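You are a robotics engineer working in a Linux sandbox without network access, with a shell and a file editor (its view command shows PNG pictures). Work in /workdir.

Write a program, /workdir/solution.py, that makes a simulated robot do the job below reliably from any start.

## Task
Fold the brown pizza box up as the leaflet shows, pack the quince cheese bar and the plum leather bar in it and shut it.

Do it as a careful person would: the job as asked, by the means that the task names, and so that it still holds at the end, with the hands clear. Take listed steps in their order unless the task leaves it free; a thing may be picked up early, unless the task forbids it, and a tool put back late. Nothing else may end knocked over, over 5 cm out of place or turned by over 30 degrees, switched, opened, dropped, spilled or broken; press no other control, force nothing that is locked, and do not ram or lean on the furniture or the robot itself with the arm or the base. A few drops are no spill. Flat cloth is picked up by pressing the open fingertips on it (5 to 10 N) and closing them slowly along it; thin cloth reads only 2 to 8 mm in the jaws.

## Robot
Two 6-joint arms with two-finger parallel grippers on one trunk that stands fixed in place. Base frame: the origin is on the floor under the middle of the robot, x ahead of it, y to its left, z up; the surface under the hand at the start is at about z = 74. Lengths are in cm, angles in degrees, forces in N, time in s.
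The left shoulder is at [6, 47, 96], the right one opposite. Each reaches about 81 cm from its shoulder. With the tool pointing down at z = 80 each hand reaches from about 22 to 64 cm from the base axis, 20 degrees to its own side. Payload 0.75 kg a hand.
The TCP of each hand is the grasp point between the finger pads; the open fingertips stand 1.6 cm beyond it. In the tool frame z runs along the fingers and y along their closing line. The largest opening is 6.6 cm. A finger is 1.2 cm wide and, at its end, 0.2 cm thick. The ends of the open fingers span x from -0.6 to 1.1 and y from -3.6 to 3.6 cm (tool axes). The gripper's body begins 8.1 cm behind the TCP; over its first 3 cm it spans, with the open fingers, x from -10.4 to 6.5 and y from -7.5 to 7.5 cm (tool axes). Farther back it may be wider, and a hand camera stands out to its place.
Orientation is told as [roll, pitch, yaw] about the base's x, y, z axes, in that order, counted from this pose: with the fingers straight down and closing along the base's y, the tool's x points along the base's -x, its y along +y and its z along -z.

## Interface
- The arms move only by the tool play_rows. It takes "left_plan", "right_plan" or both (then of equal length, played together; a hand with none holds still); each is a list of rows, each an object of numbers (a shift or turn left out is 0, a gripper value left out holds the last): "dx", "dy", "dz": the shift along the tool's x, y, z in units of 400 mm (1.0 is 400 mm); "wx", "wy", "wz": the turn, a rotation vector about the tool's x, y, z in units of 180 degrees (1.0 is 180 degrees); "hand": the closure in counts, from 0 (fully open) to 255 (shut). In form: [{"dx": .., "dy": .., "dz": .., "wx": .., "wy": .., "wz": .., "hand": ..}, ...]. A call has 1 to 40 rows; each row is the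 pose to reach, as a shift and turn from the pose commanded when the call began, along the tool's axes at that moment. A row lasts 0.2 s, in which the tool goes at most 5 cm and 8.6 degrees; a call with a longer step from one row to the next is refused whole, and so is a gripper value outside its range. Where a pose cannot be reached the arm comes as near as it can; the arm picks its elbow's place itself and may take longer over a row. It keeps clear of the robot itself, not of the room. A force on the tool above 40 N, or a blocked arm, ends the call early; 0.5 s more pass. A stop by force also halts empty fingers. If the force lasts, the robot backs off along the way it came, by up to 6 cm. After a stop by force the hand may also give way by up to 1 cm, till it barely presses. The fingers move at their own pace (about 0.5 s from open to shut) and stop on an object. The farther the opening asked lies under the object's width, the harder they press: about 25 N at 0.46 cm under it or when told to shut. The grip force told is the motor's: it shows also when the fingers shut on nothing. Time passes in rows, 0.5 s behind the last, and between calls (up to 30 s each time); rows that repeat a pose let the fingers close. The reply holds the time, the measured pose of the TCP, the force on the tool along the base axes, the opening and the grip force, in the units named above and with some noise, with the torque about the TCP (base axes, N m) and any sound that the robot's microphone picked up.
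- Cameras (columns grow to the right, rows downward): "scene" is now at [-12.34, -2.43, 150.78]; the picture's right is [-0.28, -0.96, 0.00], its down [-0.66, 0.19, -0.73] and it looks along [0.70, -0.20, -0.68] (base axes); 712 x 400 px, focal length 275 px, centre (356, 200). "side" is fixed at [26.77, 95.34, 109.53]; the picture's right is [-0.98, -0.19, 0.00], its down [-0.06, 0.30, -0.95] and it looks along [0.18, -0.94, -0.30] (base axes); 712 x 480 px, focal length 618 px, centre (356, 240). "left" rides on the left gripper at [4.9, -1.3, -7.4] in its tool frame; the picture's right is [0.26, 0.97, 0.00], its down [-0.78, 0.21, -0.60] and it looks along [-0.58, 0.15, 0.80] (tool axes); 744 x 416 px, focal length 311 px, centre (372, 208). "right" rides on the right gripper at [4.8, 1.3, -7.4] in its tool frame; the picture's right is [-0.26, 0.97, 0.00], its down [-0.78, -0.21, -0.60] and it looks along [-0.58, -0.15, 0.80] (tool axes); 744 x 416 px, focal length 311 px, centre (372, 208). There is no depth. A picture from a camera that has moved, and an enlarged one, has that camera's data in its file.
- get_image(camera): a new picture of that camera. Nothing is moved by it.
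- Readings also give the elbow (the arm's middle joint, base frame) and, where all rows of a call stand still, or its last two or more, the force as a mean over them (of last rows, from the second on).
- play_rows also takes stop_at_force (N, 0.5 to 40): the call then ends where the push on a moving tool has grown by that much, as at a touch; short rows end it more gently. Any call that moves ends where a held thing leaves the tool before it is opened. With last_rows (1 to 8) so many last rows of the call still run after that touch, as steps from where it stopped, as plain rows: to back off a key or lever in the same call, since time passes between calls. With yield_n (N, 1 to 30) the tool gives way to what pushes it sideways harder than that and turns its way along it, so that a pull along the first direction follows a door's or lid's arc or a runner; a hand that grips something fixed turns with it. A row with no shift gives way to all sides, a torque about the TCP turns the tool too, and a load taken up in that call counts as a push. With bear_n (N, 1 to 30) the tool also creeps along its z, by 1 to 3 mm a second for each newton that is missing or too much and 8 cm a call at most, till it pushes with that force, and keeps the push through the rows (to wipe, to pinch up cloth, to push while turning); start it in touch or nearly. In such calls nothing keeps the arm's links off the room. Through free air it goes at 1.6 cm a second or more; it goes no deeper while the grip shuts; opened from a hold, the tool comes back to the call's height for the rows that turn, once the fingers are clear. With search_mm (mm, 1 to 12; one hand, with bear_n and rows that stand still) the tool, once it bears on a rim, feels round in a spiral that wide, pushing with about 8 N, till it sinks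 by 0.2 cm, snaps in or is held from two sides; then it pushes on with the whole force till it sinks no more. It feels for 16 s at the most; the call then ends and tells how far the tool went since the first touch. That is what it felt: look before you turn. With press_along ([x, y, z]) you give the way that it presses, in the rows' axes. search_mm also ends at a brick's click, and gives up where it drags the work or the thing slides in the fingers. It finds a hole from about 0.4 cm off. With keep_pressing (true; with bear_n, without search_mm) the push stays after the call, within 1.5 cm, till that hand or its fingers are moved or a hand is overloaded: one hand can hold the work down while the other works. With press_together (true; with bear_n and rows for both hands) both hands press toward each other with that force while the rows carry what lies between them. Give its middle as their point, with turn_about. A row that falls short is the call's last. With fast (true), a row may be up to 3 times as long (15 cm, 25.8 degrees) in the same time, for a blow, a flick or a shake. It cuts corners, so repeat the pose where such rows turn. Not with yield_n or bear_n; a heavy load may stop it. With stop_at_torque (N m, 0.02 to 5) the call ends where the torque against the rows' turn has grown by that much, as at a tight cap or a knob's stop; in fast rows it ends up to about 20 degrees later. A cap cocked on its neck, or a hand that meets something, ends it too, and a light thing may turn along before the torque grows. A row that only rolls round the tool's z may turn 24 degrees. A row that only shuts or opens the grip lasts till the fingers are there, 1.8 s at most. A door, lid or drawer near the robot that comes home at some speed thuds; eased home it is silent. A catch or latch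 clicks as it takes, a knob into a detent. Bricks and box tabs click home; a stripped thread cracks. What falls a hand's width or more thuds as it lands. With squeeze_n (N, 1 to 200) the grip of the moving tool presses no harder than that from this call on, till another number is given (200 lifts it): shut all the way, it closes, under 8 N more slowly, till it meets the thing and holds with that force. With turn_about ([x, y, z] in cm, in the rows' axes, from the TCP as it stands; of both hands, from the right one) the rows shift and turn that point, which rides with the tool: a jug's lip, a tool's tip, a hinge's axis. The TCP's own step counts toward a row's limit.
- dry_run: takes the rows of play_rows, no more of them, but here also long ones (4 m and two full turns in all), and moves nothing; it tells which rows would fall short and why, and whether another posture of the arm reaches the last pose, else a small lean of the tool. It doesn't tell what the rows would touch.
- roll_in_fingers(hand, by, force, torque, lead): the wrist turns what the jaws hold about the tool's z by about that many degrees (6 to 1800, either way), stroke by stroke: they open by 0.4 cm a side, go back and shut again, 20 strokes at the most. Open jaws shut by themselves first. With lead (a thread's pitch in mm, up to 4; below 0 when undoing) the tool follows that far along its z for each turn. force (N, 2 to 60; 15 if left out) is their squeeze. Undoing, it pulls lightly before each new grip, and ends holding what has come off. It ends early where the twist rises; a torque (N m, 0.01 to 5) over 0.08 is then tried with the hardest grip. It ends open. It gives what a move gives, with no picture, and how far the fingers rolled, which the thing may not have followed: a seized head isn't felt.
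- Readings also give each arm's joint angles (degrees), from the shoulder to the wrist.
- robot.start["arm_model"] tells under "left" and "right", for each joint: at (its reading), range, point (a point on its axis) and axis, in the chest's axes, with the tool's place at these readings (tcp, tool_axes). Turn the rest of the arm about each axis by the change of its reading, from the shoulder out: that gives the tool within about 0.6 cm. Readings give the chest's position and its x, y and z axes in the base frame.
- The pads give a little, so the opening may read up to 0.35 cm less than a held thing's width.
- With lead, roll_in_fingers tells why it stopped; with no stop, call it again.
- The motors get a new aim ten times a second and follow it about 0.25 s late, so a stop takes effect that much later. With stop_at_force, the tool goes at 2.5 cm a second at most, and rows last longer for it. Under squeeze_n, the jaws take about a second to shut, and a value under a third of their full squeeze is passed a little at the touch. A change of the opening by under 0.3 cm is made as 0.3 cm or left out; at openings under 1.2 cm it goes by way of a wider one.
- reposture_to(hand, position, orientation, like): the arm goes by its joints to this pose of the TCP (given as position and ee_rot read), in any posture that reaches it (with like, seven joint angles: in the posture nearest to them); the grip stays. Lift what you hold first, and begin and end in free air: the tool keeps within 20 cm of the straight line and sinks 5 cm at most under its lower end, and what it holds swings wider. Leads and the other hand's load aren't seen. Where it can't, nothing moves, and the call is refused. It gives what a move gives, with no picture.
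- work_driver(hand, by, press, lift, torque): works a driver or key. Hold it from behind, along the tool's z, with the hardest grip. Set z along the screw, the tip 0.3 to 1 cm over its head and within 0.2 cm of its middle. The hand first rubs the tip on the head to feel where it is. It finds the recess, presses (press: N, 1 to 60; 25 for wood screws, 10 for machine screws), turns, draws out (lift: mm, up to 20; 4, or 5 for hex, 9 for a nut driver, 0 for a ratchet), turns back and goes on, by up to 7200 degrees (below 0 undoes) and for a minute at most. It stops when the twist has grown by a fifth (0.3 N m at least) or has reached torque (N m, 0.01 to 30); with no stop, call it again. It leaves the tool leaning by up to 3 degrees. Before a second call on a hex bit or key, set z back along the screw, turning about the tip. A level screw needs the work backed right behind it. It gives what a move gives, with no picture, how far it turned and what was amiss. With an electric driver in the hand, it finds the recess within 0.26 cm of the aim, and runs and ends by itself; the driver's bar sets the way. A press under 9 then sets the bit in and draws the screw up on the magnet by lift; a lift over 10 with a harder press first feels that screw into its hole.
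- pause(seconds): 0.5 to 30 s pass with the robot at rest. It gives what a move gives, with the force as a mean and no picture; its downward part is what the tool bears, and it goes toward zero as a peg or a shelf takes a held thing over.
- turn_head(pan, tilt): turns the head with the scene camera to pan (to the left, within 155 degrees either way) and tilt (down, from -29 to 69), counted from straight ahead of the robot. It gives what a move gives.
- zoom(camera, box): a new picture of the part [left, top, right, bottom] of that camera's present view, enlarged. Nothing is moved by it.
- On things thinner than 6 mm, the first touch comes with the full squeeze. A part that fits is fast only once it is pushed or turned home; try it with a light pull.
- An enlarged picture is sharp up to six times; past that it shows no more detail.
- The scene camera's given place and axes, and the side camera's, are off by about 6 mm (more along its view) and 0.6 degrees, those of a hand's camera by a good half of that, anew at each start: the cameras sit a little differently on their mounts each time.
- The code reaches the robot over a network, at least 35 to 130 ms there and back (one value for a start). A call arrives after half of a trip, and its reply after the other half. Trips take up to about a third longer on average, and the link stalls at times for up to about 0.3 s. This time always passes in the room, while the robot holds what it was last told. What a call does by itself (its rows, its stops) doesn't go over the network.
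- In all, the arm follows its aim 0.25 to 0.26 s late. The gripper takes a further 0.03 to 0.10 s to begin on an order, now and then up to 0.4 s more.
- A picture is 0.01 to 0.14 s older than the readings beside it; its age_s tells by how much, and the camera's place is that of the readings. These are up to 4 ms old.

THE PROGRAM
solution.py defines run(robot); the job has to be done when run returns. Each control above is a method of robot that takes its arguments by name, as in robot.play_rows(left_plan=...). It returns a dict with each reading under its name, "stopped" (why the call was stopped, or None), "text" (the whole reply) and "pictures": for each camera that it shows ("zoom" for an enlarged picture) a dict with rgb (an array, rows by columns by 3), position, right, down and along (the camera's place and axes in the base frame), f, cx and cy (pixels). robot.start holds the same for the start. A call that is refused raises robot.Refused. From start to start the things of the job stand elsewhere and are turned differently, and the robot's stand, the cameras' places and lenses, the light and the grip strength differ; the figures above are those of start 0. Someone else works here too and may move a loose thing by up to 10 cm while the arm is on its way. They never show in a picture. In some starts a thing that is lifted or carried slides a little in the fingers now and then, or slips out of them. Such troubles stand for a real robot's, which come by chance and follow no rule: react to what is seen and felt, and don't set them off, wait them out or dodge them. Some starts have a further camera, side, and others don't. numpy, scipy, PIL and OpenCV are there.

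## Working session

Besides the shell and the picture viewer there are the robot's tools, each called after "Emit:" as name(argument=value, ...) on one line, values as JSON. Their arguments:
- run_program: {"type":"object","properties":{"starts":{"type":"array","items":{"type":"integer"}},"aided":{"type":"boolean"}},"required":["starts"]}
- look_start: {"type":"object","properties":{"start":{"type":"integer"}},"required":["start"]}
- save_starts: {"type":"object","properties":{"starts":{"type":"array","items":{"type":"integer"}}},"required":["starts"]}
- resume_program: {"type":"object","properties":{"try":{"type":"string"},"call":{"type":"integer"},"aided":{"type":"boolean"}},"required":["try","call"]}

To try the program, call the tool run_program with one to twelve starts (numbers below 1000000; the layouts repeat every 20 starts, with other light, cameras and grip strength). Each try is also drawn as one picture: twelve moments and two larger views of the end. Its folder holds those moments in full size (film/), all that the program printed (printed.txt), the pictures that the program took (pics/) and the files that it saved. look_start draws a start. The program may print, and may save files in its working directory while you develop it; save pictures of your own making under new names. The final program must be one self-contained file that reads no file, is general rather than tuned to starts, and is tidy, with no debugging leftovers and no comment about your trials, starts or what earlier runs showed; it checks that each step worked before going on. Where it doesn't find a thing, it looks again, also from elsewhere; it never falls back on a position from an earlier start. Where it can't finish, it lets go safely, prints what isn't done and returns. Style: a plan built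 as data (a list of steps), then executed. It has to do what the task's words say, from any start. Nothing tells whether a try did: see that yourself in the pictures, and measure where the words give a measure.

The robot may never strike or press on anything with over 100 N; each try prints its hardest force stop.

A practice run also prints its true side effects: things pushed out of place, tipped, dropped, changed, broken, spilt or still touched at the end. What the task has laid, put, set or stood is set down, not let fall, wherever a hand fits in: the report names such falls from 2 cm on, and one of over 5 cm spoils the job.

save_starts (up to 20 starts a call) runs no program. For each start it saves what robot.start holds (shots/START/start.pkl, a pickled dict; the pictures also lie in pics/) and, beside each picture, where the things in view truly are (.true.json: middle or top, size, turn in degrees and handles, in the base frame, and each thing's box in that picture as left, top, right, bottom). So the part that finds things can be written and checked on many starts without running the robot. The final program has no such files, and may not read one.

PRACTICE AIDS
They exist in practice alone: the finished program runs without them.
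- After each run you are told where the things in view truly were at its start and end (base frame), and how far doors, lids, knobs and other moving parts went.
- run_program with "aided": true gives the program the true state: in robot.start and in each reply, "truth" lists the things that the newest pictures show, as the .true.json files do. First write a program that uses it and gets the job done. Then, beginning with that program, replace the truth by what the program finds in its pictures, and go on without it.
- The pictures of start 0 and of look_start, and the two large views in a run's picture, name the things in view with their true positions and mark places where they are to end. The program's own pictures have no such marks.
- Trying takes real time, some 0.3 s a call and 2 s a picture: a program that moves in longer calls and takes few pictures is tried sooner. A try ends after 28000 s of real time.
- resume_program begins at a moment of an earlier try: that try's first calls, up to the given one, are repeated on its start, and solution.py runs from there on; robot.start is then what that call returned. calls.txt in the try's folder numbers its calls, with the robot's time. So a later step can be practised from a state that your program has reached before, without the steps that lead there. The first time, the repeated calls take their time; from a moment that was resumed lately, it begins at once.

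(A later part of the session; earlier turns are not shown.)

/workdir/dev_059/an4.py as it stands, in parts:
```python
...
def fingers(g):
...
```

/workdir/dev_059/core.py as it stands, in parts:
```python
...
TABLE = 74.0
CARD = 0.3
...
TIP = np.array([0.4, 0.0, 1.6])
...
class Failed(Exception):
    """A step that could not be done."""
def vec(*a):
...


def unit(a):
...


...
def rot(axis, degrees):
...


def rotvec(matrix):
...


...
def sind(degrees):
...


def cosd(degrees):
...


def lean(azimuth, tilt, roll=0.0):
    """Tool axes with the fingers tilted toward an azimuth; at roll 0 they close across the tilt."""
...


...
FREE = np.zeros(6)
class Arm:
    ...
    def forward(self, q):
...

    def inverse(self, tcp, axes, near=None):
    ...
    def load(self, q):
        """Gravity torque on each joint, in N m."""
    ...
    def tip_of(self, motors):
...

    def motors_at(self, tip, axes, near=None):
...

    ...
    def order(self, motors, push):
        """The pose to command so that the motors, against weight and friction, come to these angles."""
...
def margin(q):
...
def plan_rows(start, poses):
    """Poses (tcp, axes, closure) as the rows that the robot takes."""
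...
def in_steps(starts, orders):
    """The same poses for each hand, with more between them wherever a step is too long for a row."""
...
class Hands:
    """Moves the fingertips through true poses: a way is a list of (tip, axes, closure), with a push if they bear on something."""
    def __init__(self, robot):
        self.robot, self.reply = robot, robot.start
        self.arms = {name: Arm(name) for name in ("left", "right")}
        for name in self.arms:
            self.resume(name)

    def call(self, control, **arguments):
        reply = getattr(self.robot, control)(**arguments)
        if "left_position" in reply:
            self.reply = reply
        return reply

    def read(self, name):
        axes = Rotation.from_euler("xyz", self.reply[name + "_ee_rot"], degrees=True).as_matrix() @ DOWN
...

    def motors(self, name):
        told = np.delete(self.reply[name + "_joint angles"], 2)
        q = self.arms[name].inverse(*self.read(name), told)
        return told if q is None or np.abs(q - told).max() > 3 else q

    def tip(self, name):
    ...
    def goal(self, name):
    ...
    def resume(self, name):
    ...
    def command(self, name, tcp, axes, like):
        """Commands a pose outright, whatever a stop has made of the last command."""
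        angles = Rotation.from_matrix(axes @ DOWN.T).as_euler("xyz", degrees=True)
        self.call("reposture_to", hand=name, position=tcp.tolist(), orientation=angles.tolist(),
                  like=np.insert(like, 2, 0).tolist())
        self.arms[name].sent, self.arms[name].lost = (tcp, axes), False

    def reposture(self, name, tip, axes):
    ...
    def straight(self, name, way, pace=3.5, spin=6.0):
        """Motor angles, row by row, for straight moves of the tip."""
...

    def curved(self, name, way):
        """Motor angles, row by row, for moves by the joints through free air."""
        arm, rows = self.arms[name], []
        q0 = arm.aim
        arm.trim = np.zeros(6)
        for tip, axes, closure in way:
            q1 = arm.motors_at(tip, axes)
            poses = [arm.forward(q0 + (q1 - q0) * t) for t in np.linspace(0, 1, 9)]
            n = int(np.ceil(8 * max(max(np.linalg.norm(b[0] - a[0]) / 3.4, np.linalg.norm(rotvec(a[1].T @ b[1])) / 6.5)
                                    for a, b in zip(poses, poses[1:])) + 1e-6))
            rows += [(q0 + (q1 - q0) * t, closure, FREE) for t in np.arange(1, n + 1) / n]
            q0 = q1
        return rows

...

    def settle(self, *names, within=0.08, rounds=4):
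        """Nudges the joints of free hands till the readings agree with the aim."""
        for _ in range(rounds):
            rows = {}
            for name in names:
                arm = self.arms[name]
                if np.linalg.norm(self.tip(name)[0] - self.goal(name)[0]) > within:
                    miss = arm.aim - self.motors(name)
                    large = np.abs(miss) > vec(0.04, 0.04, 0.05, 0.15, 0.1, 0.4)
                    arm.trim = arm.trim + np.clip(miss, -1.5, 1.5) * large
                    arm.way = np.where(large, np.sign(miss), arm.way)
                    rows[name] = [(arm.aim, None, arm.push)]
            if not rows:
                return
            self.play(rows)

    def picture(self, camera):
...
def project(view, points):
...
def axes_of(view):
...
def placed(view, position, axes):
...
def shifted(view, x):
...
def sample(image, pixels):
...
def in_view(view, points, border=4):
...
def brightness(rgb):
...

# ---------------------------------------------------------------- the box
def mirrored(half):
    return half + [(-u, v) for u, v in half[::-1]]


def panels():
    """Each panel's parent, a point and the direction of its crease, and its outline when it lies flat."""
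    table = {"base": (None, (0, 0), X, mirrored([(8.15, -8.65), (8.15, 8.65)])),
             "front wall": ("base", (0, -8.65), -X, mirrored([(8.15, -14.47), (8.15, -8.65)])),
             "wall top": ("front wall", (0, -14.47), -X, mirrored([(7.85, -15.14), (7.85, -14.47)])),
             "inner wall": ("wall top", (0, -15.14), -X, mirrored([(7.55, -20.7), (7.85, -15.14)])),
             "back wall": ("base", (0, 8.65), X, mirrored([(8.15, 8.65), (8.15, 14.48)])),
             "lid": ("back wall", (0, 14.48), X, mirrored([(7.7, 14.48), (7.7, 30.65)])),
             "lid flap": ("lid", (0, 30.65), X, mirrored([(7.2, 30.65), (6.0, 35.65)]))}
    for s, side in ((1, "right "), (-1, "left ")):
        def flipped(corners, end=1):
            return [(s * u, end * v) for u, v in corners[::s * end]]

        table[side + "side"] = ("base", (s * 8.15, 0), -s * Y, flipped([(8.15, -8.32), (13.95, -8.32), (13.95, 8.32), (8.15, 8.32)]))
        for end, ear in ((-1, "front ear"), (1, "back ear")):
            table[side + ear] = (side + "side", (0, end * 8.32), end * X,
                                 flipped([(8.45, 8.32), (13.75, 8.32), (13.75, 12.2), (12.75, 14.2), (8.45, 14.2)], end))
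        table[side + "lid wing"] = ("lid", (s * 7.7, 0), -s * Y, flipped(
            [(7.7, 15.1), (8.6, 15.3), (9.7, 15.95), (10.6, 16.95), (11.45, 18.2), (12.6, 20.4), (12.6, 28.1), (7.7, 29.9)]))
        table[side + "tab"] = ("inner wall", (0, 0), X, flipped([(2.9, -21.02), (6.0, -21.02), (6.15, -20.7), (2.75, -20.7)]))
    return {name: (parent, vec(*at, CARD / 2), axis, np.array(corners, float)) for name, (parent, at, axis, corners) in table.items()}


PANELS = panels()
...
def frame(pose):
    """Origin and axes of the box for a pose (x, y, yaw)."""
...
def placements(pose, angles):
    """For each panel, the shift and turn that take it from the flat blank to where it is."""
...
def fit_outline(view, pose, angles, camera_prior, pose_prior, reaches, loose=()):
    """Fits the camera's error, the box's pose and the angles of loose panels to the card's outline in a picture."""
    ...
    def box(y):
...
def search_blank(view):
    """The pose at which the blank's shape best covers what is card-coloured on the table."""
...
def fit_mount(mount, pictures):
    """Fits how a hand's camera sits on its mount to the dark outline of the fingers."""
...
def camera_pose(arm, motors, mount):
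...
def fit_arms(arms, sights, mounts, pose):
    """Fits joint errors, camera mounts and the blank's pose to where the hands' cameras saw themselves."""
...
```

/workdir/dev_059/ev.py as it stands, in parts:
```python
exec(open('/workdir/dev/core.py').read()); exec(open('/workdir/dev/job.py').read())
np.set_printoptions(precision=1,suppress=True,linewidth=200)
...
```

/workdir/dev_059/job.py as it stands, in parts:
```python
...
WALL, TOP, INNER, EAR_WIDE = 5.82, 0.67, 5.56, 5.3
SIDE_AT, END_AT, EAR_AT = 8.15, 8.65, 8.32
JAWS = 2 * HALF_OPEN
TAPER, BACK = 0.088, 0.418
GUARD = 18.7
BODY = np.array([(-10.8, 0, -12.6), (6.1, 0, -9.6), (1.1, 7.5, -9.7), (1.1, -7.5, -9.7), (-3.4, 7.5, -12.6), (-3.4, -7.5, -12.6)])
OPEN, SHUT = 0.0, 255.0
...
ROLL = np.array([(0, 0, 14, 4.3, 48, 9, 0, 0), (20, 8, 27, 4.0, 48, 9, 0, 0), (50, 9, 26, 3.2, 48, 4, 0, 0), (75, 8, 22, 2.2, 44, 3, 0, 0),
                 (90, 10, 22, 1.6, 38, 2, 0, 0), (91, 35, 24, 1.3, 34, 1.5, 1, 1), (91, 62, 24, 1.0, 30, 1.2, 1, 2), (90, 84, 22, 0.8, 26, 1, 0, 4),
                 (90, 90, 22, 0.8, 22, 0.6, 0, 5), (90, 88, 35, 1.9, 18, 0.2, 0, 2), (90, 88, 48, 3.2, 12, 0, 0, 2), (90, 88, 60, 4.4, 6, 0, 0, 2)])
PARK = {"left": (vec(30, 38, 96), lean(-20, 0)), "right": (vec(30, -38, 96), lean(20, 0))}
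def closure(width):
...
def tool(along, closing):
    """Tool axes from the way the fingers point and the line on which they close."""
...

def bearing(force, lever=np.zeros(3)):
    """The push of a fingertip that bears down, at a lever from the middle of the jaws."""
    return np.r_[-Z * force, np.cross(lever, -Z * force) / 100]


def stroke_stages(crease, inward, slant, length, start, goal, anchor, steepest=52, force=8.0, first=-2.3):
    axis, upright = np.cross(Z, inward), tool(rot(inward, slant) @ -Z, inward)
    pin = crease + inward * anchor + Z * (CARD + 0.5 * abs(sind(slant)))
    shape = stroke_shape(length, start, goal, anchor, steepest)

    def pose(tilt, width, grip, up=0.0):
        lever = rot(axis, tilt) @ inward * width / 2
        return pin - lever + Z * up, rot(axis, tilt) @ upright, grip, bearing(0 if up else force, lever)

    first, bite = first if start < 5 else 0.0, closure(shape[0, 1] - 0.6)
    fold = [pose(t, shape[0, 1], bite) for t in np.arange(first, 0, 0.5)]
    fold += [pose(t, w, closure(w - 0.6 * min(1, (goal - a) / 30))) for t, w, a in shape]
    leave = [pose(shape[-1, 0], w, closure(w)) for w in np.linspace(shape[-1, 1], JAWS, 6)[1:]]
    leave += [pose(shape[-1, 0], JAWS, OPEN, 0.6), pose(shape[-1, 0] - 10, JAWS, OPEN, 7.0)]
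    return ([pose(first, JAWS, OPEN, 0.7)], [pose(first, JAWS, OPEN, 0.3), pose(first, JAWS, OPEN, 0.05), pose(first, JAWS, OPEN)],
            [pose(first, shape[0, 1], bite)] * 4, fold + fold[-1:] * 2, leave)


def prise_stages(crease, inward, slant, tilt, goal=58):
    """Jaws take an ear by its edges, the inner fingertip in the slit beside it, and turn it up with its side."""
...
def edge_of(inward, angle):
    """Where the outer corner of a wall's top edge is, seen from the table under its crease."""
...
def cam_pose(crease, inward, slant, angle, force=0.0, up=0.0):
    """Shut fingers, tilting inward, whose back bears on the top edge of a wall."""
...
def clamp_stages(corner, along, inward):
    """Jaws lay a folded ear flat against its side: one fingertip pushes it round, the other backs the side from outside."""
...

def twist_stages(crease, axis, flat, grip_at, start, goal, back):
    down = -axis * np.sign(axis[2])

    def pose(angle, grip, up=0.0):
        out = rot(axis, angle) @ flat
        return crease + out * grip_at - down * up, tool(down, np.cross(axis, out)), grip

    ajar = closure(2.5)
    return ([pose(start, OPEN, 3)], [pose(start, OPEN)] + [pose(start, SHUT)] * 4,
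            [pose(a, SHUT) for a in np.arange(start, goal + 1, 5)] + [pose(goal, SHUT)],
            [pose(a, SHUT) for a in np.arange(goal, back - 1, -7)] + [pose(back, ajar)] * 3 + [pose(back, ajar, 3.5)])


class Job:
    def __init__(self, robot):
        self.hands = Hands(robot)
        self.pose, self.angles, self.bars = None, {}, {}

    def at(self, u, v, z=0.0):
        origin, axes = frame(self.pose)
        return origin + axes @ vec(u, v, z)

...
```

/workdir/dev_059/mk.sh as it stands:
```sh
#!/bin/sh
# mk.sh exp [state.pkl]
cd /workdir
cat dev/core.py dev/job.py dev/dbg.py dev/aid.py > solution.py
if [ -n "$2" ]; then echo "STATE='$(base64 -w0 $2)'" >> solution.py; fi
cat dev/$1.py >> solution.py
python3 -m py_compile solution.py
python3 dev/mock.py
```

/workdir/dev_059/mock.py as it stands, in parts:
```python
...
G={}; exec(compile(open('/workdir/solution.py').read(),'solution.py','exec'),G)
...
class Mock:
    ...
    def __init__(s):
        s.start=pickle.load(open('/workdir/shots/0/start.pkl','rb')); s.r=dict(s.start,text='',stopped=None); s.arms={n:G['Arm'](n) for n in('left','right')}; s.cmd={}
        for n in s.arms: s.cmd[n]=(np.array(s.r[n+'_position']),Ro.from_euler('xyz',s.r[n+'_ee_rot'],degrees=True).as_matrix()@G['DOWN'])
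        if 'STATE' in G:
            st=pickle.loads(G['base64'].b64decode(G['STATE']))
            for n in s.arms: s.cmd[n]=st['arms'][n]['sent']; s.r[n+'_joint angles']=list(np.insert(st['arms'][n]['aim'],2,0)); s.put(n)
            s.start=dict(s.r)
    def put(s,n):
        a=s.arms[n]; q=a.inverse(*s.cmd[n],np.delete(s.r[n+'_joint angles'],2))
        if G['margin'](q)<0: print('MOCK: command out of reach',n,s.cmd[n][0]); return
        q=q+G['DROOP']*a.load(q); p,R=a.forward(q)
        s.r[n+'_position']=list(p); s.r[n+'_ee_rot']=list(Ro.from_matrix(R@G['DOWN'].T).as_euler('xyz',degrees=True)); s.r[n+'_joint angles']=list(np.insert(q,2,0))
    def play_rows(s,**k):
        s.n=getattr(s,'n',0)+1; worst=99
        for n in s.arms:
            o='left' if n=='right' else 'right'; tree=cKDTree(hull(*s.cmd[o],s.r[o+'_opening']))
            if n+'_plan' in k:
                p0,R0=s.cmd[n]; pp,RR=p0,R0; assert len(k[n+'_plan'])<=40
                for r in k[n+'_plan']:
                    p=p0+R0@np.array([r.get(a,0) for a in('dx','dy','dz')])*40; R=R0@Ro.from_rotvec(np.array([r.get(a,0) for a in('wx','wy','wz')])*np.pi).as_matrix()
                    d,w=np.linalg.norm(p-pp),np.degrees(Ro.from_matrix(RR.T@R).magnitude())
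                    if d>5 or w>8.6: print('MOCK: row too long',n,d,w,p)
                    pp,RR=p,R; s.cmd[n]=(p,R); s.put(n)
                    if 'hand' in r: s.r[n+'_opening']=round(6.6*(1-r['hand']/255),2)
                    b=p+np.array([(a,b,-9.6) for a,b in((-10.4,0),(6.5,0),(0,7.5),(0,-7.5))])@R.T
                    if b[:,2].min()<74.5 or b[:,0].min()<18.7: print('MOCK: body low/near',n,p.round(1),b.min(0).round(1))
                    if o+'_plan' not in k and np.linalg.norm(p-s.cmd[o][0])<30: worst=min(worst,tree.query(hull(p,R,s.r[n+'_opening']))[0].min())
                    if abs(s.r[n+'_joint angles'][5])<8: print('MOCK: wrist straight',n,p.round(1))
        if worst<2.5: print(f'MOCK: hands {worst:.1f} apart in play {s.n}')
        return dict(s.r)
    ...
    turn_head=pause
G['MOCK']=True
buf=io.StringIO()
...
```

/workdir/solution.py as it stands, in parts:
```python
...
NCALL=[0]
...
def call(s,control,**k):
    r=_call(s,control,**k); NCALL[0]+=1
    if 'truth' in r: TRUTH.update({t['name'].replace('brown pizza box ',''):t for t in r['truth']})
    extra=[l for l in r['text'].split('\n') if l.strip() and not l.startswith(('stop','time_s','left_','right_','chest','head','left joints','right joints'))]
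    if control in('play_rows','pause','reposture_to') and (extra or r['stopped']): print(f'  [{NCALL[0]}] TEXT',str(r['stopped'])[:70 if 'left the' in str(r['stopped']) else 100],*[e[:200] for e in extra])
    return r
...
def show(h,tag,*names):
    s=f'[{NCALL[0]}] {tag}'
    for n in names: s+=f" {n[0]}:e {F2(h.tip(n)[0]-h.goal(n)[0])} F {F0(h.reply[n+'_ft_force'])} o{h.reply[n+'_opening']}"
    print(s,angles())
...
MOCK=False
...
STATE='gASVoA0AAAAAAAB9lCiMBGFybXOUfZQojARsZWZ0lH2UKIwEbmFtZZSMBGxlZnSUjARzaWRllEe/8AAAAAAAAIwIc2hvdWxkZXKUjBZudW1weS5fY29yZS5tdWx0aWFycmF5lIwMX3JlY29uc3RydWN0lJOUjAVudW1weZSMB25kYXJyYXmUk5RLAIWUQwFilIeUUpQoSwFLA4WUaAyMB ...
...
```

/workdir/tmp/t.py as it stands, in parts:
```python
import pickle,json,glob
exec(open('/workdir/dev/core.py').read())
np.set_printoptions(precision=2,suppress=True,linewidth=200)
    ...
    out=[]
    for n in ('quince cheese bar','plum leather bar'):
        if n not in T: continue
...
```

```bash
cd /workdir
python3 - <<'EOF'
import re
s=open('/workdir/dev/core.py').read()
s=s.replace('for s, side in ((1, "right "), (-1, "left ")):','for s, side in SIDES.items():')
s=s.replace('''# ---------------------------------------------------------------- the box
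''','''# ---------------------------------------------------------------- the box
# Its frame: u across it, away from the robot; v from the front wall toward the lid.
SIDES, ENDS = {1: "far ", -1: "near "}, {-1: "front ear", 1: "back ear"}


''')
s=s.replace('for end, ear in ((-1, "front ear"), (1, "back ear")):','for end, ear in ENDS.items():')
old=s[s.index('    def curved(self, name, way):'):s.index('    def settle(self')]
new='''    def curved(self, name, tip, axes, closure):
        """Motor angles, row by row, for a move by the joints through free air that sinks no lower than its ends."""
        arm, rows = self.arms[name], []
        q0, q1, floor = arm.aim, arm.motors_at(tip, axes), min(tip[2], self.goal(name)[0][2])
        arm.trim = np.zeros(6)
        poses = [arm.forward(q0 + (q1 - q0) * t) for t in np.linspace(0, 1, 9)]
        n = int(np.ceil(8 * max(max(np.linalg.norm(b[0] - a[0]) / 3.4, np.linalg.norm(rotvec(a[1].T @ b[1])) / 6.5)
                                for a, b in zip(poses, poses[1:])) + 1e-6))
        for t in np.arange(1, n + 1) / n:
            q = q0 + (q1 - q0) * t
            tcp, turned = arm.forward(q)
            raised = arm.inverse(tcp + Z * max(0.0, floor - arm.tip_of(q)[0][2]), turned, q)
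            rows.append((raised if margin(raised) > 1 else q, closure, FREE))
        return rows

    def play(self, rows, **options):
        """Plays rows of motor angles for one hand or both."""
        n = max(len(r) for r in rows.values())
        orders = {name: [self.arms[name].order(q, push) + (closure,) for q, closure, push in r + r[-1:] * (n - len(r))]
                  for name, r in rows.items()}
        while orders[next(iter(rows))]:
            orders = in_steps({name: self.arms[name].sent for name in rows}, orders)
            plans = {name + "_plan": plan_rows(self.arms[name].sent, orders[name][:40]) for name in rows}
            reply = self.call("play_rows", **plans, **options)
            slipped = re.search(r"row (\\d+).*left the tool", reply["stopped"] or "")
            if not slipped and (reply["stopped"] or "short by" in reply["text"]):
                for name in rows:
                    self.resume(name)
                raise Failed(reply["stopped"] or "a hand fell short of its place")
            for name in rows:
                done = int(slipped[1]) if slipped else 40
                self.arms[name].sent = orders[name][:done][-1][:2]
                if slipped:
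                    self.command(name, *self.arms[name].sent, self.motors(name))
                orders[name] = orders[name][done:]

    def move(self, name, *way, pace=3.5, spin=6.0, **options):
        self.play({name: self.straight(name, way, pace, spin)}, **options)

    def swing(self, **goals):
        self.play({name: self.curved(name, *goal) for name, goal in goals.items()})

'''
s=s.replace(old,new)
s=s.replace('''        self.robot, self.reply = robot, robot.start
''','''        self.robot, self.reply, self.clicks = robot, robot.start, 0
''')
s=s.replace('''        if "left_position" in reply:
            self.reply = reply
        return reply
''','''        if "left_position" in reply:
            self.reply = reply
        self.clicks += reply["text"].count("click")
        return reply
''')
s=s.replace('''    def motors(self, name):
        told''','''    def opening(self, name):
        return self.reply[name + "_opening"]

    def motors(self, name):
        told''')
open('/workdir/dev/core.py','w').write(s)
EOF
cat > dev/see.py <<'EOF'


# ---------------------------------------------------------------- the table and the bars
BAR_LONG, BAR_WIDE, BAR_HIGH = 9.5, 4.6, 1.7
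QUINCE, PLUM = "quince cheese bar", "plum leather bar"
# The mix of red, green and blue in which each bar stands out, and the level that parts it from all else.
BAR_HUES = {QUINCE: (vec(0, 1, -1), 0.15), PLUM: (vec(0.5, -1, 0.5), 0.06)}
MAP_FROM, MAP_CELL, MAP_SIZE = vec(15, -60), 0.5, (130, 260)


def chroma(rgb):
    soft = cv2.GaussianBlur(rgb.astype(np.float32), (0, 0), 0.7)
    return soft / (soft.sum(2, keepdims=True) + 20)


def ground(corner, cell, size, high=0.0):
    """A grid of points on a level."""
    steps = [corner[k] + cell * np.arange(size[k]) for k in (0, 1)]
    return np.stack(np.meshgrid(*steps, [TABLE + high], indexing="ij"), -1)[:, :, 0]


def oblong(place, long, wide):
    return place[:2] + np.array([(1, 1), (-1, 1), (-1, -1), (1, -1)]) * (long / 2, wide / 2) @ rot(Z, place[2])[:2, :2].T


def drawn(outlines, corner=MAP_FROM, cell=MAP_CELL, size=MAP_SIZE):
    """The cells of a grid that lie in any of these outlines."""
    cells = np.zeros(size, np.uint8)
    for outline in outlines:
        cv2.fillPoly(cells, [np.round((outline[:, :2] - corner)[:, ::-1] / cell * 16).astype(np.int32)], 1, shift=4)
    return cells > 0


def distance_to(cells):
    return cv2.distanceTransform((~cells).astype(np.uint8), cv2.DIST_L2, 5) * MAP_CELL


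def on_map(values, points):
    i, j = np.clip(np.round((points[:, :2] - MAP_FROM) / MAP_CELL).astype(int), 0, np.subtract(MAP_SIZE, 1)).T
    return values[i, j]


def panel_outlines(pose, angles):
    return [origin + np.c_[corners, 0 * corners[:, 0]] @ axes.T
            for origin, axes, (*_, corners) in zip(*placements(pose, angles), PANELS.values())]


def map_table(view, known):
    """Which cells of the map are table, and how far each is from what stands on it; the known outlines count as table."""
    colours = sample(chroma(view["rgb"]), project(view, ground(MAP_FROM, MAP_CELL, MAP_SIZE)))
    red, green, blue = np.moveaxis(colours, 2, 0)
    table = ((blue - red > 0.03) & (green > red)) | (distance_to(drawn(known)) < 3)
    table = cv2.morphologyEx(table.astype(np.uint8), cv2.MORPH_OPEN, np.ones((5, 5), np.uint8))
    table = cv2.morphologyEx(table, cv2.MORPH_CLOSE, np.ones((3, 3), np.uint8))
    hull = cv2.fillConvexPoly(np.zeros_like(table), cv2.convexHull(cv2.findNonZero(table)), 1)
    standing = cv2.morphologyEx(hull - table, cv2.MORPH_OPEN, np.ones((13, 13), np.uint8)) > 0
    return table > 0, distance_to(standing) - distance_to(~standing)


def search_bar(view, name, middle, reach, cell):
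    """The place (x, y, yaw) at which a bar's shape best covers its colour, and how well it does."""
    mix, level = BAR_HUES[name]
    half = int(7 / cell)
    size = 2 * (int(reach / cell) + half) + 1
    corner = middle[:2] - cell * (size // 2)
    grid = ground(corner, cell, (size, size), BAR_HIGH / 2)
    like = np.clip((sample(chroma(view["rgb"]), project(view, grid)) @ mix.astype(np.float32) - level) / 0.06 + 0.5, 0, 1) * in_view(view, grid)
    best = (-1.0, None)
    for yaw in range(-90, 90, 3):
        bar, label, around = (drawn([oblong(vec(0, 0, yaw), *sizes)], -cell * half, cell, (2 * half + 1,) * 2)
                              for sizes in ((BAR_LONG, BAR_WIDE), (4, BAR_WIDE + 3), (BAR_LONG + 3, BAR_WIDE + 3)))
        ends, rim = bar & ~label, around & ~bar
        shape = (ends + 0.3 * (bar & label) - rim) / ends.sum()
        score = cv2.matchTemplate(like.astype(np.float32), shape.astype(np.float32), cv2.TM_CCORR)
        score = cv2.GaussianBlur(score, (0, 0), 0.25 / cell)
        i, j = np.unravel_index(score.argmax(), score.shape)
        if score[i, j] > best[0]:
            best = score[i, j], np.r_[grid[i + half, j + half, :2], yaw]
    return best[1], best[0]
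EOF
cat > dev/t_bar.py <<'EOF'
import pickle,json,glob,time
exec(open('dev/core.py').read()); exec(open('dev/see.py').read())
tiles=[]
for s in range(20):
    st=pickle.load(open(f'shots/{s}/start.pkl','rb')); T={}
    for f in glob.glob(f'shots/{s}/pics/*.true.json'):
        for t in json.load(open(f))['things']: T[t['name']]=t
    v=st['pictures']['scene']; t0=time.time(); o=f'{s:2d}'; known=[]
    pose,sc=search_blank(v); b=T['brown pizza box']; o+=f" blank {sc:.2f} {np.round(pose-(*b['centre'][:2],b['yaw']),1)}"
    for n in BAR_HUES:
        p,sc=search_bar(v,n,vec(45,-10),35,0.4); t=T[n]; known.append(oblong(p,BAR_LONG,BAR_WIDE))
        o+=f" {n[0]} {sc:.2f} {np.round(p[:2]-t['centre'][:2],1)} {(p[2]-t['yaw'])%180-90:.0f}"
    table,room=map_table(v,known+panel_outlines(pose,{}))
    print(o,f'{time.time()-t0:.1f}s')
    im=sample(v['rgb'],project(v,ground(MAP_FROM,MAP_CELL,MAP_SIZE))).copy(); im[~table]//=2; im[room<0,0]=200
    tiles.append(im[::-1,::-1])
cv2.imwrite('tmp/a.png',np.vstack([np.hstack(tiles[i:i+5]) for i in range(0,20,5)])[...,::-1])
EOF
python3 dev/t_bar.py
```

```text
 0 blank 0.92 [-0.2 -0.4  1. ] q 0.81 [-0.7  0. ] 1 p 0.72 [-1.   0.3] 6 0.3s
 1 blank 0.61 [-0.3 -0.2  0. ] q 0.78 [-0.3  0.1] -2 p 0.66 [-0.6  0.2] 0 0.3s
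 2 blank 0.88 [-0.5 -1.6 -1. ] q 0.75 [-0.1 -0.1] -1 p 0.84 [-0.9 -0.4] 2 0.3s
 3 blank 0.77 [-0.5  0.  -1. ] q 0.76 [-0.9 -0.1] 1 p 0.83 [-0.9 -0.2] 2 0.3s
 4 blank 0.85 [-0.1  0.5 -1. ] q 0.78 [0.  0.1] 3 p 0.80 [0.  0.2] -3 0.3s
 5 blank 0.84 [-0.6  1.2  0. ] q 0.69 [-1.1  1.7] -1 p 0.83 [-1.4  2. ] 0 0.3s
 6 blank 0.93 [0.2 0.5 1. ] q 0.85 [0.  0.3] -1 p 0.77 [0.1 0.2] 1 0.3s
 7 blank 0.92 [1.1 1.6 1. ] q 0.50 [1.3 0.6] 12 p 0.79 [1.3 1.1] -1 0.3s
 8 blank 0.55 [ 0.6 -1.2 -1. ] q 0.67 [ 0.3 -1.3] -5 p 0.80 [ 0.5 -1.2] -4 0.3s
 9 blank 0.76 [ 1.2 -0.4  0. ] q 0.82 [ 0.5 -1. ] -3 p 0.78 [ 0.4 -1. ] 2 0.4s
10 blank 0.72 [1.6 0.2 1. ] q 0.79 [ 1.  -0.1] 0 p 0.81 [ 1.  -0.2] -1 0.4s
11 blank 0.82 [ 0.9 -1.1  0. ] q 0.78 [ 0.5 -1.2] -1 p 0.82 [ 0.5 -0.9] -1 0.4s
12 blank 0.86 [0.  0.6 1. ] q 0.66 [-0.6  0.6] 5 p 0.81 [-1.2  0.4] 1 0.4s
13 blank 0.90 [0.5 0.2 1. ] q 0.76 [0.1 0.3] 2 p 0.82 [-0.3  0.3] 2 0.3s
14 blank 0.79 [-0.9 -1.   0. ] q 0.75 [-0.9 -0.1] 4 p 0.83 [-1.2 -0.2] -1 0.3s
15 blank 0.76 [ 0.7  0.3 -1. ] q 0.76 [ 0.8 -0.1] 2 p 0.81 [ 0.7 -0.2] -1 0.3s
16 blank 0.71 [-0.2 -0.3  0. ] q 0.85 [-0.5 -0.4] -2 p 0.84 [-0.4 -0.5] 2 0.3s
17 blank 0.62 [ 0.8 -0.2  0. ] q 0.79 [ 0.1 -0.2] 1 p 0.82 [ 0.6 -0.5] 0 0.3s
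18 blank 0.65 [ 1.7  0.1 -3. ] q 0.45 [ 1.2 -0.4] -2 p 0.83 [ 0.9 -0.1] -6 0.3s
19 blank 0.82 [-0.9 -0.7  0. ] q 0.80 [-0.9 -0.8] -3 p 0.79 [-0.5 -0.7] 1 0.3s
```

View /workdir/tmp/a.png

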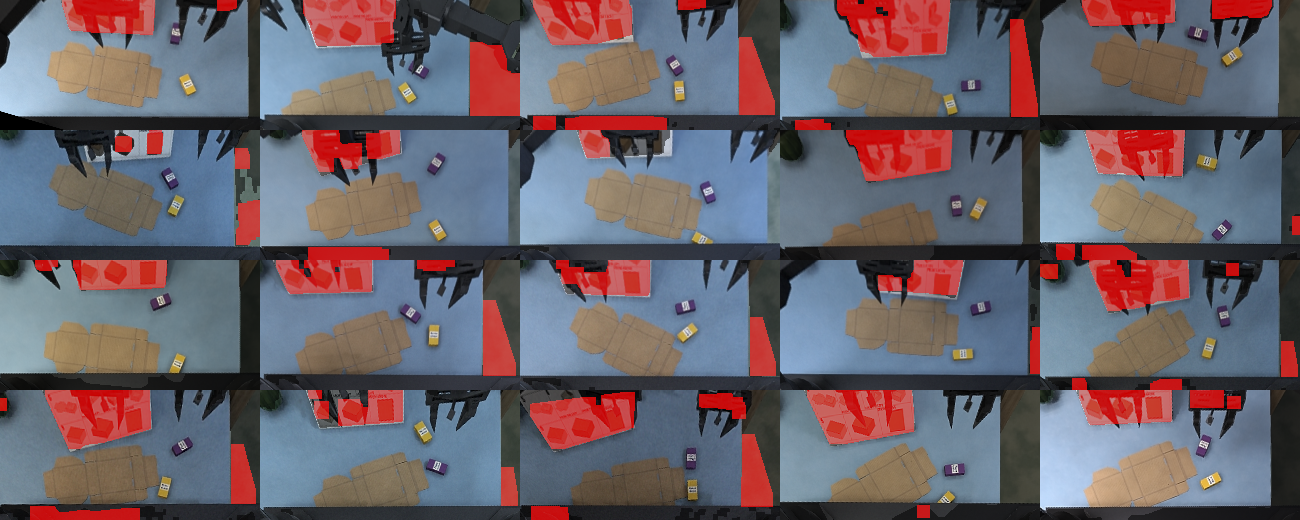

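```bash
cd /workdir; python3 - <<'EOF'
s=open('dev/see.py').read()
old=s[s.index('    colours = sample(chroma'):s.index('    table = cv2.morphologyEx(table.astype')]
new='''    pixels, beside = project(view, ground(MAP_FROM, MAP_CELL, MAP_SIZE)), distance_to(drawn(known))
    blue, light = sample(chroma(view["rgb"]) @ (Z - X).astype(np.float32), pixels), sample(brightness(view["rgb"]), pixels)
    ring = (beside > 2) & (beside < 6)
    table = ((blue > np.median(blue[ring]) - 0.055) & (light > 0.55 * np.median(light[ring]))) | (beside < 2)
'''
s=s.replace(old,new); open('dev/see.py','w').write(s)
EOF
python3 dev/t_bar.py >/dev/null
```

```text
(no output)
```

View /workdir/tmp/a.png

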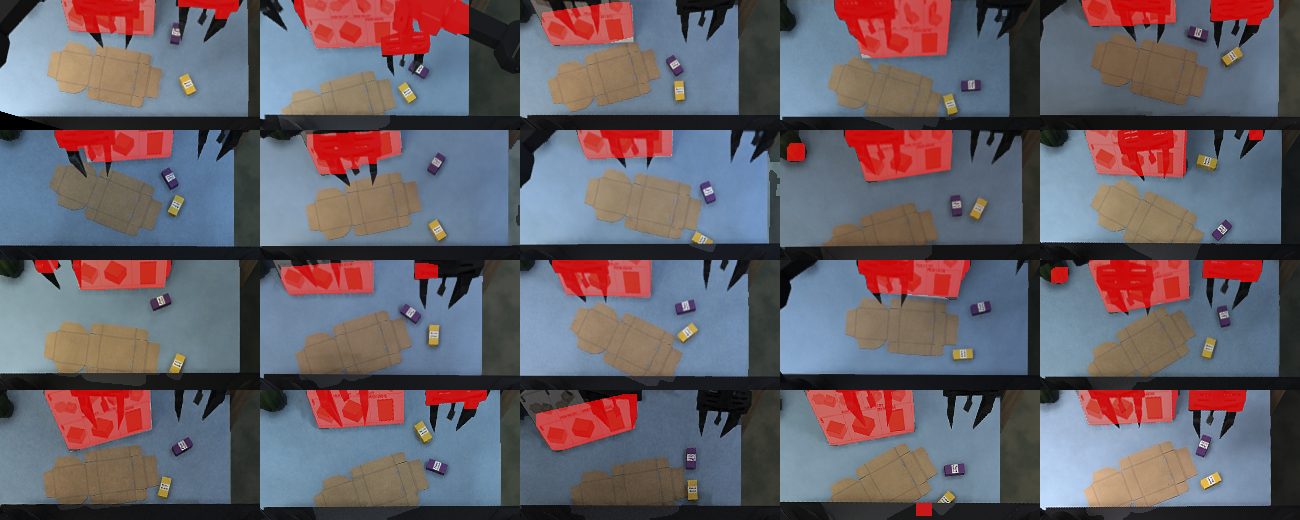

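```bash
cd /workdir; python3 - <<'EOF'
s=open('dev/job.py').read()
head=s[:s.index('class Job:')]
head=head.replace('''def bearing(force, lever''','''def hull_of(way):
    """The outermost points of the gripper's body all along a way."""
    return np.concatenate([tip + BODY @ axes.T for tip, axes, *_ in way])


def bearing(force, lever''')
head=head.replace('''def stroke_stages(crease, inward, slant, length, start, goal, anchor, steepest=52, force=8.0, first=-2.3):
''','''def stroke_stages(crease, inward, slant, length, start, goal, anchor, steepest):
    """One fingertip pins the card inside a crease while the jaws tilt and close, so that the other brings the flap over."""
''').replace('bearing(0 if up else force, lever)','bearing(0 if up else 8, lever)').replace('first if start < 5 else 0.0','-2.3 if start < 5 else 0.0')
old=head[head.index('def twist_stages'):]
head=head.replace(old,'''def twist_stages(crease, axis, flat, start):
    """Jaws pinch a standing ear from above and turn it about its crease."""
    def pose(angle, grip, up=0.0):
        out = rot(axis, angle) @ flat
        return crease + out * 3.7 + Z * up, tool(-Z, np.cross(axis, out)), grip

    ajar = closure(2.5)
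    return ([pose(start, OPEN, 3)], [pose(start, OPEN)] + [pose(start, SHUT)] * 4,
            [pose(a, SHUT) for a in np.r_[start:150:5, 150, 150]],
            [pose(a, SHUT) for a in range(150, 89, -7)] + [pose(90, ajar)] * 3 + [pose(90, ajar, 3.5)])


def carry_stages(source, target, tilt, clear):
    """Jaws take a bar by its long sides and set it down elsewhere; places are (x, y, yaw, height of what it lies on)."""
    def pose(place, high, grip, aside=0.0):
        axes = lean(place[2], tilt)
        return vec(place[0], place[1], TABLE + high) + unit(axes[:, 0] * (1, 1, 0)) * aside, axes, grip

    low, ajar, far = 0.35 + 0.5 * sind(tilt), closure(BAR_WIDE + 0.9), np.linalg.norm((target - source)[:2])
    before = np.r_[source[:2] + (target - source)[:2] * max(0, 1 - 18 / max(far, 1)), target[2]]
    level = 3.4 if far > 18 else clear
    return ([pose(source, max(clear, 5), OPEN)], [pose(source, source[3] + low, OPEN)] + [pose(source, source[3] + low, SHUT)] * 6,
            [pose(source, level, SHUT), pose(before, level, SHUT)], [pose(before, clear, SHUT), pose(target, clear, SHUT)],
            [pose(target, target[3] + low - 0.15, SHUT)] * 2, [pose(target, target[3] + low - 0.15, ajar)] * 3 + [pose(target, clear + 2, ajar)])


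''')
body='''# ---------------------------------------------------------------- the job
# Where the box has to lie (x, y, yaw) for the arms to reach each fold, and how far off it may be.
STATIONS = {"far side": vec(33, 1, 0), "near side": vec(37, -2, 8), "walls": vec(36.5, -1, 0),
            "far lid wing": vec(36, -14, 12), "near lid wing": vec(38, -14, 0), "lid flap": vec(37.5, -13, 0), "lid": vec(37, -6, 0)}
LEEWAY = vec(2.0, 3.0, 4.0)
WORK_AREA = np.array([(15, -29), (52.5, -29), (52.5, 60), (15, 60)])
OTHER = {"left": "right", "right": "left"}
SEATS = {QUINCE: -2.2, PLUM: 3.2}


class Job:
    """What is known of the box and the bars, and the moves that fold and pack them."""

    def __init__(self, robot):
        self.hands = Hands(robot)
        self.pose, self.angles, self.bars = None, dict.fromkeys(PANELS, 0.0), {}
        self.scene, self.scene_error, self.table, self.room = None, np.zeros(6), None, None
        self.unsure, self.goes = set(), Counter()
        self.calibrated = self.locked = self.raised = False

    def at(self, u, v, z=0.0):
        origin, axes = frame(self.pose)
        return origin + axes @ vec(u, v, z)

    def way(self, u, v, z=0.0):
        return rot(Z, self.pose[2]) @ vec(u, v, z)

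    def expect(self, angles):
        """Notes the angles at which a move should leave some panels; the next look measures them anew."""
        self.angles.update(angles)
        self.unsure.update(angles)

    def earlier(self, what):
        """How often this was tried before."""
        self.goes[what] += 1
        return self.goes[what] - 1

    # ------------------------------------------------------------ getting about
    def ease(self, name, stages):
        """How far the arm stays from its joints' limits, a straight wrist, the robot's body and what stands on the table."""
        way = [pose for stage in stages for pose in stage]
        joints = [self.hands.arms[name].inverse(tip - axes @ TIP, axes) for tip, axes, *_ in way[::3] + way[-1:]]
        if any(q is None for q in joints) or np.abs(np.diff(joints, axis=0)).max(initial=0) > 120:
            return -99
        body = hull_of(way)
        own = min(10 * (body[body[:, 2] < 90, 0].min(initial=99) - GUARD), *(min(margin(q), q[4] + 0.01 * (180 - abs(q[5]))) for q in joints))
        return own - 60 if own < 4 else min(own, 5 * on_map(self.room, body - 0.2 * (body[:, 2:] - TABLE) * X).min())

    def either(self, name, stages):
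        """The stages with the hand one way round or the other, whichever is easier."""
        turned = [[(tip, axes @ rot(Z, 180), *rest) for tip, axes, *rest in stage] for stage in stages]
        return max(stages, turned, key=lambda s: self.ease(name, s))

    def travel(self, clear=9.0, **goals):
        """Takes hands up, across and down to poses (tip, axes, closure)."""
        h, top = self.hands, TABLE + clear
        low = {name: h.straight(name, [(h.goal(name)[0] * (1, 1, 0) + Z * top, None, None)])
               for name in goals if h.goal(name)[0][2] < top - 0.5}
        if low:
            h.play(low)
        for name in goals:
            if h.arms[name].lost:
                h.reposture(name, *h.goal(name))
        h.swing(**{name: (tip + Z * max(0, top - tip[2]), axes, grip) for name, (tip, axes, grip, *_) in goals.items()})
        low = {name: h.straight(name, [goal], pace=2.5) for name, goal in goals.items() if goal[0][2] < top}
        if low:
            h.play(low)

    def approach(self, name, stages, within=0.08):
        """Takes a hand to the first of the stages, the easier way round, and gives the others."""
        above, *rest = self.either(name, stages)
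        self.travel(**{name: above[0]})
        self.hands.settle(name, within=within)
        note(self, name)
        return rest

    def park(self, *names):
        away = [name for name in names or PARK if np.linalg.norm(self.hands.goal(name)[0] - PARK[name][0]) > 1]
        if away:
            self.travel(**{name: PARK[name] + (OPEN,) for name in away})

    def back_off(self):
        """After a mishap: opens the jaws where they are and draws the hands out along their fingers."""
        h = self.hands
        for name in h.arms:
            tip, axes = h.tip(name)
            ajar = closure(h.opening(name) + 1.5)
            if tip[2] < TABLE + 15:
                with suppress(Failed, h.robot.Refused):
                    h.move(name, *[(tip, axes, ajar)] * 3, (tip - axes[:, 2] * 4 + Z, axes, ajar), pace=1.0)

    # ------------------------------------------------------------ looking
    def zoom(self, points, border):
        """An enlarged picture from the head that holds these points."""
        around = (points[:, None] + border * np.array([X, -X, Y, -Y])).reshape(-1, 3)
        pixels, size = project(self.scene, around), vec(*self.scene["rgb"].shape[1::-1])
        half = size * min(0.5, (np.ptp(pixels, axis=0) / size).max() / 2)
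        middle = np.clip((pixels.min(0) + pixels.max(0)) / 2, half, size - half)
        reply = self.hands.call("zoom", camera="scene", box=np.r_[middle - half, middle + half].astype(int).tolist())
        return shifted(reply["pictures"]["zoom"], self.scene_error)

    def zoom_on_box(self):
        return self.zoom(np.concatenate(panel_outlines(self.pose, self.angles)), 4)

    def find_box(self):
        h = self.hands
        for name in PARK:
            h.reposture(name, *PARK[name])
        for pan, tilt in ((8, 56), (8, 45), (35, 50), (-20, 50)):
            h.call("turn_head", pan=pan, tilt=tilt)
            self.scene = h.picture("scene")
            pose, score = search_blank(self.scene)
            if score > 0.4:
                break
        else:
            raise Failed("no flat box is in sight")
        self.pose = pose
        self.pose = pose + fit_outline(self.zoom_on_box(), pose, {}, [0.6] * 6, (3, 3, 5), (25, 15, 8, 4, 4))[0][6:]
        self.find_bars(self.scene)

    def find_bars(self, view=None):
        """Finds both bars and maps the table around them."""
        view = view or shifted(self.hands.picture("scene"), self.scene_error)
        for name in BAR_HUES:
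            place, score = search_bar(view, name, vec(45, -10), 36, 0.4)
            self.bars[name] = place if score > 0.25 else None
        known = [oblong(place, BAR_LONG + 1, BAR_WIDE + 1) for place in self.bars.values() if place is not None]
        self.table, self.room = map_table(view, known + panel_outlines(self.pose, self.angles))

    def viewpoints(self, name, count):
        """Poses from which a hand's camera sees the blank, with the joints set as differently as the work will set them."""
        arm, chance, (origin, box) = self.hands.arms[name], np.random.default_rng(self.earlier("viewpoints")), frame(self.pose)
        poses = []
        for _ in range(5000):
            tip = self.at(chance.uniform(-8, 12), chance.uniform(-14, 14) - 6 * arm.side, chance.uniform(6, 11))
            axes = lean(arm.side * chance.uniform(30, 100), chance.uniform(0, 45), chance.uniform(-100, 100))
            sight, body = axes @ vec(-0.58, 0, 0.8), hull_of([(tip, axes)])
            camera = tip + axes @ vec(4.5, 0, -9)
            u, v, _ = box.T @ (camera + sight * (TABLE - camera[2]) / sight[2] - origin)
            if sight[2] < -0.7 and abs(u) < 10 and -15 < v < 22 and body[:, 0].min() > 22 and body[:, 2].min() > TABLE + 5:
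                if self.ease(name, [[(tip, axes)]]) > 20 and on_map(self.room, tip[None])[0] > 8:
                    poses.append((tip, axes, OPEN))
            if len(poses) == count:
                return sorted(poses, key=lambda pose: arm.motors_at(*pose[:2])[5])
        raise Failed(f"the {name} hand cannot look at the box")

    def calibrate(self):
        """Measures the arms' joint errors and the cameras' places against the flat blank."""
        h, sights, mounts = self.hands, [], {}
        for name, arm in h.arms.items():
            pictures = []
            for pose in self.viewpoints(name, 10):
                h.swing(**{name: pose})
                pictures.append(h.call("get_image", camera=name)["pictures"][name])
                view = placed(pictures[-1], *camera_pose(arm, h.motors(name), arm.camera)) if arm.camera else pictures[-1]
                x, info, count = fit_outline(view, self.pose, {}, (2, 2, 2, 5, 5, 5), [1e-3] * 3, (60, 60, 40, 40, 25, 15, 8, 5, 4, 4))
                spread = np.linalg.inv(info[:6, :6]) + np.diag([0.05] * 3 + [0.1] * 3) ** 2
                note_sight(self, name, x, count, spread)
                if count > 60:
                    sights.append((name, h.motors(name), shifted(view, x), np.linalg.cholesky(np.linalg.inv(spread)).T))
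            tcp, axes = h.read(name)
            given = placed(pictures[-1], axes.T @ (pictures[-1]["position"] - tcp), axes.T @ axes_of(pictures[-1]))
            mounts[name] = (given,) + fit_mount(given, pictures)
            self.park(name)
        self.pose, misses = fit_arms(h.arms, sights, mounts, self.pose)
        note_fit(self, sights, mounts, misses)
        self.scene_error = np.zeros(6)
        self.scene_error, _, count = fit_outline(self.zoom_on_box(), self.pose, {}, [0.8] * 6, [1e-3] * 3, (25, 15, 8, 4, 4))
        self.scene_error = self.scene_error[:6]
        self.calibrated = True
        self.find_bars()

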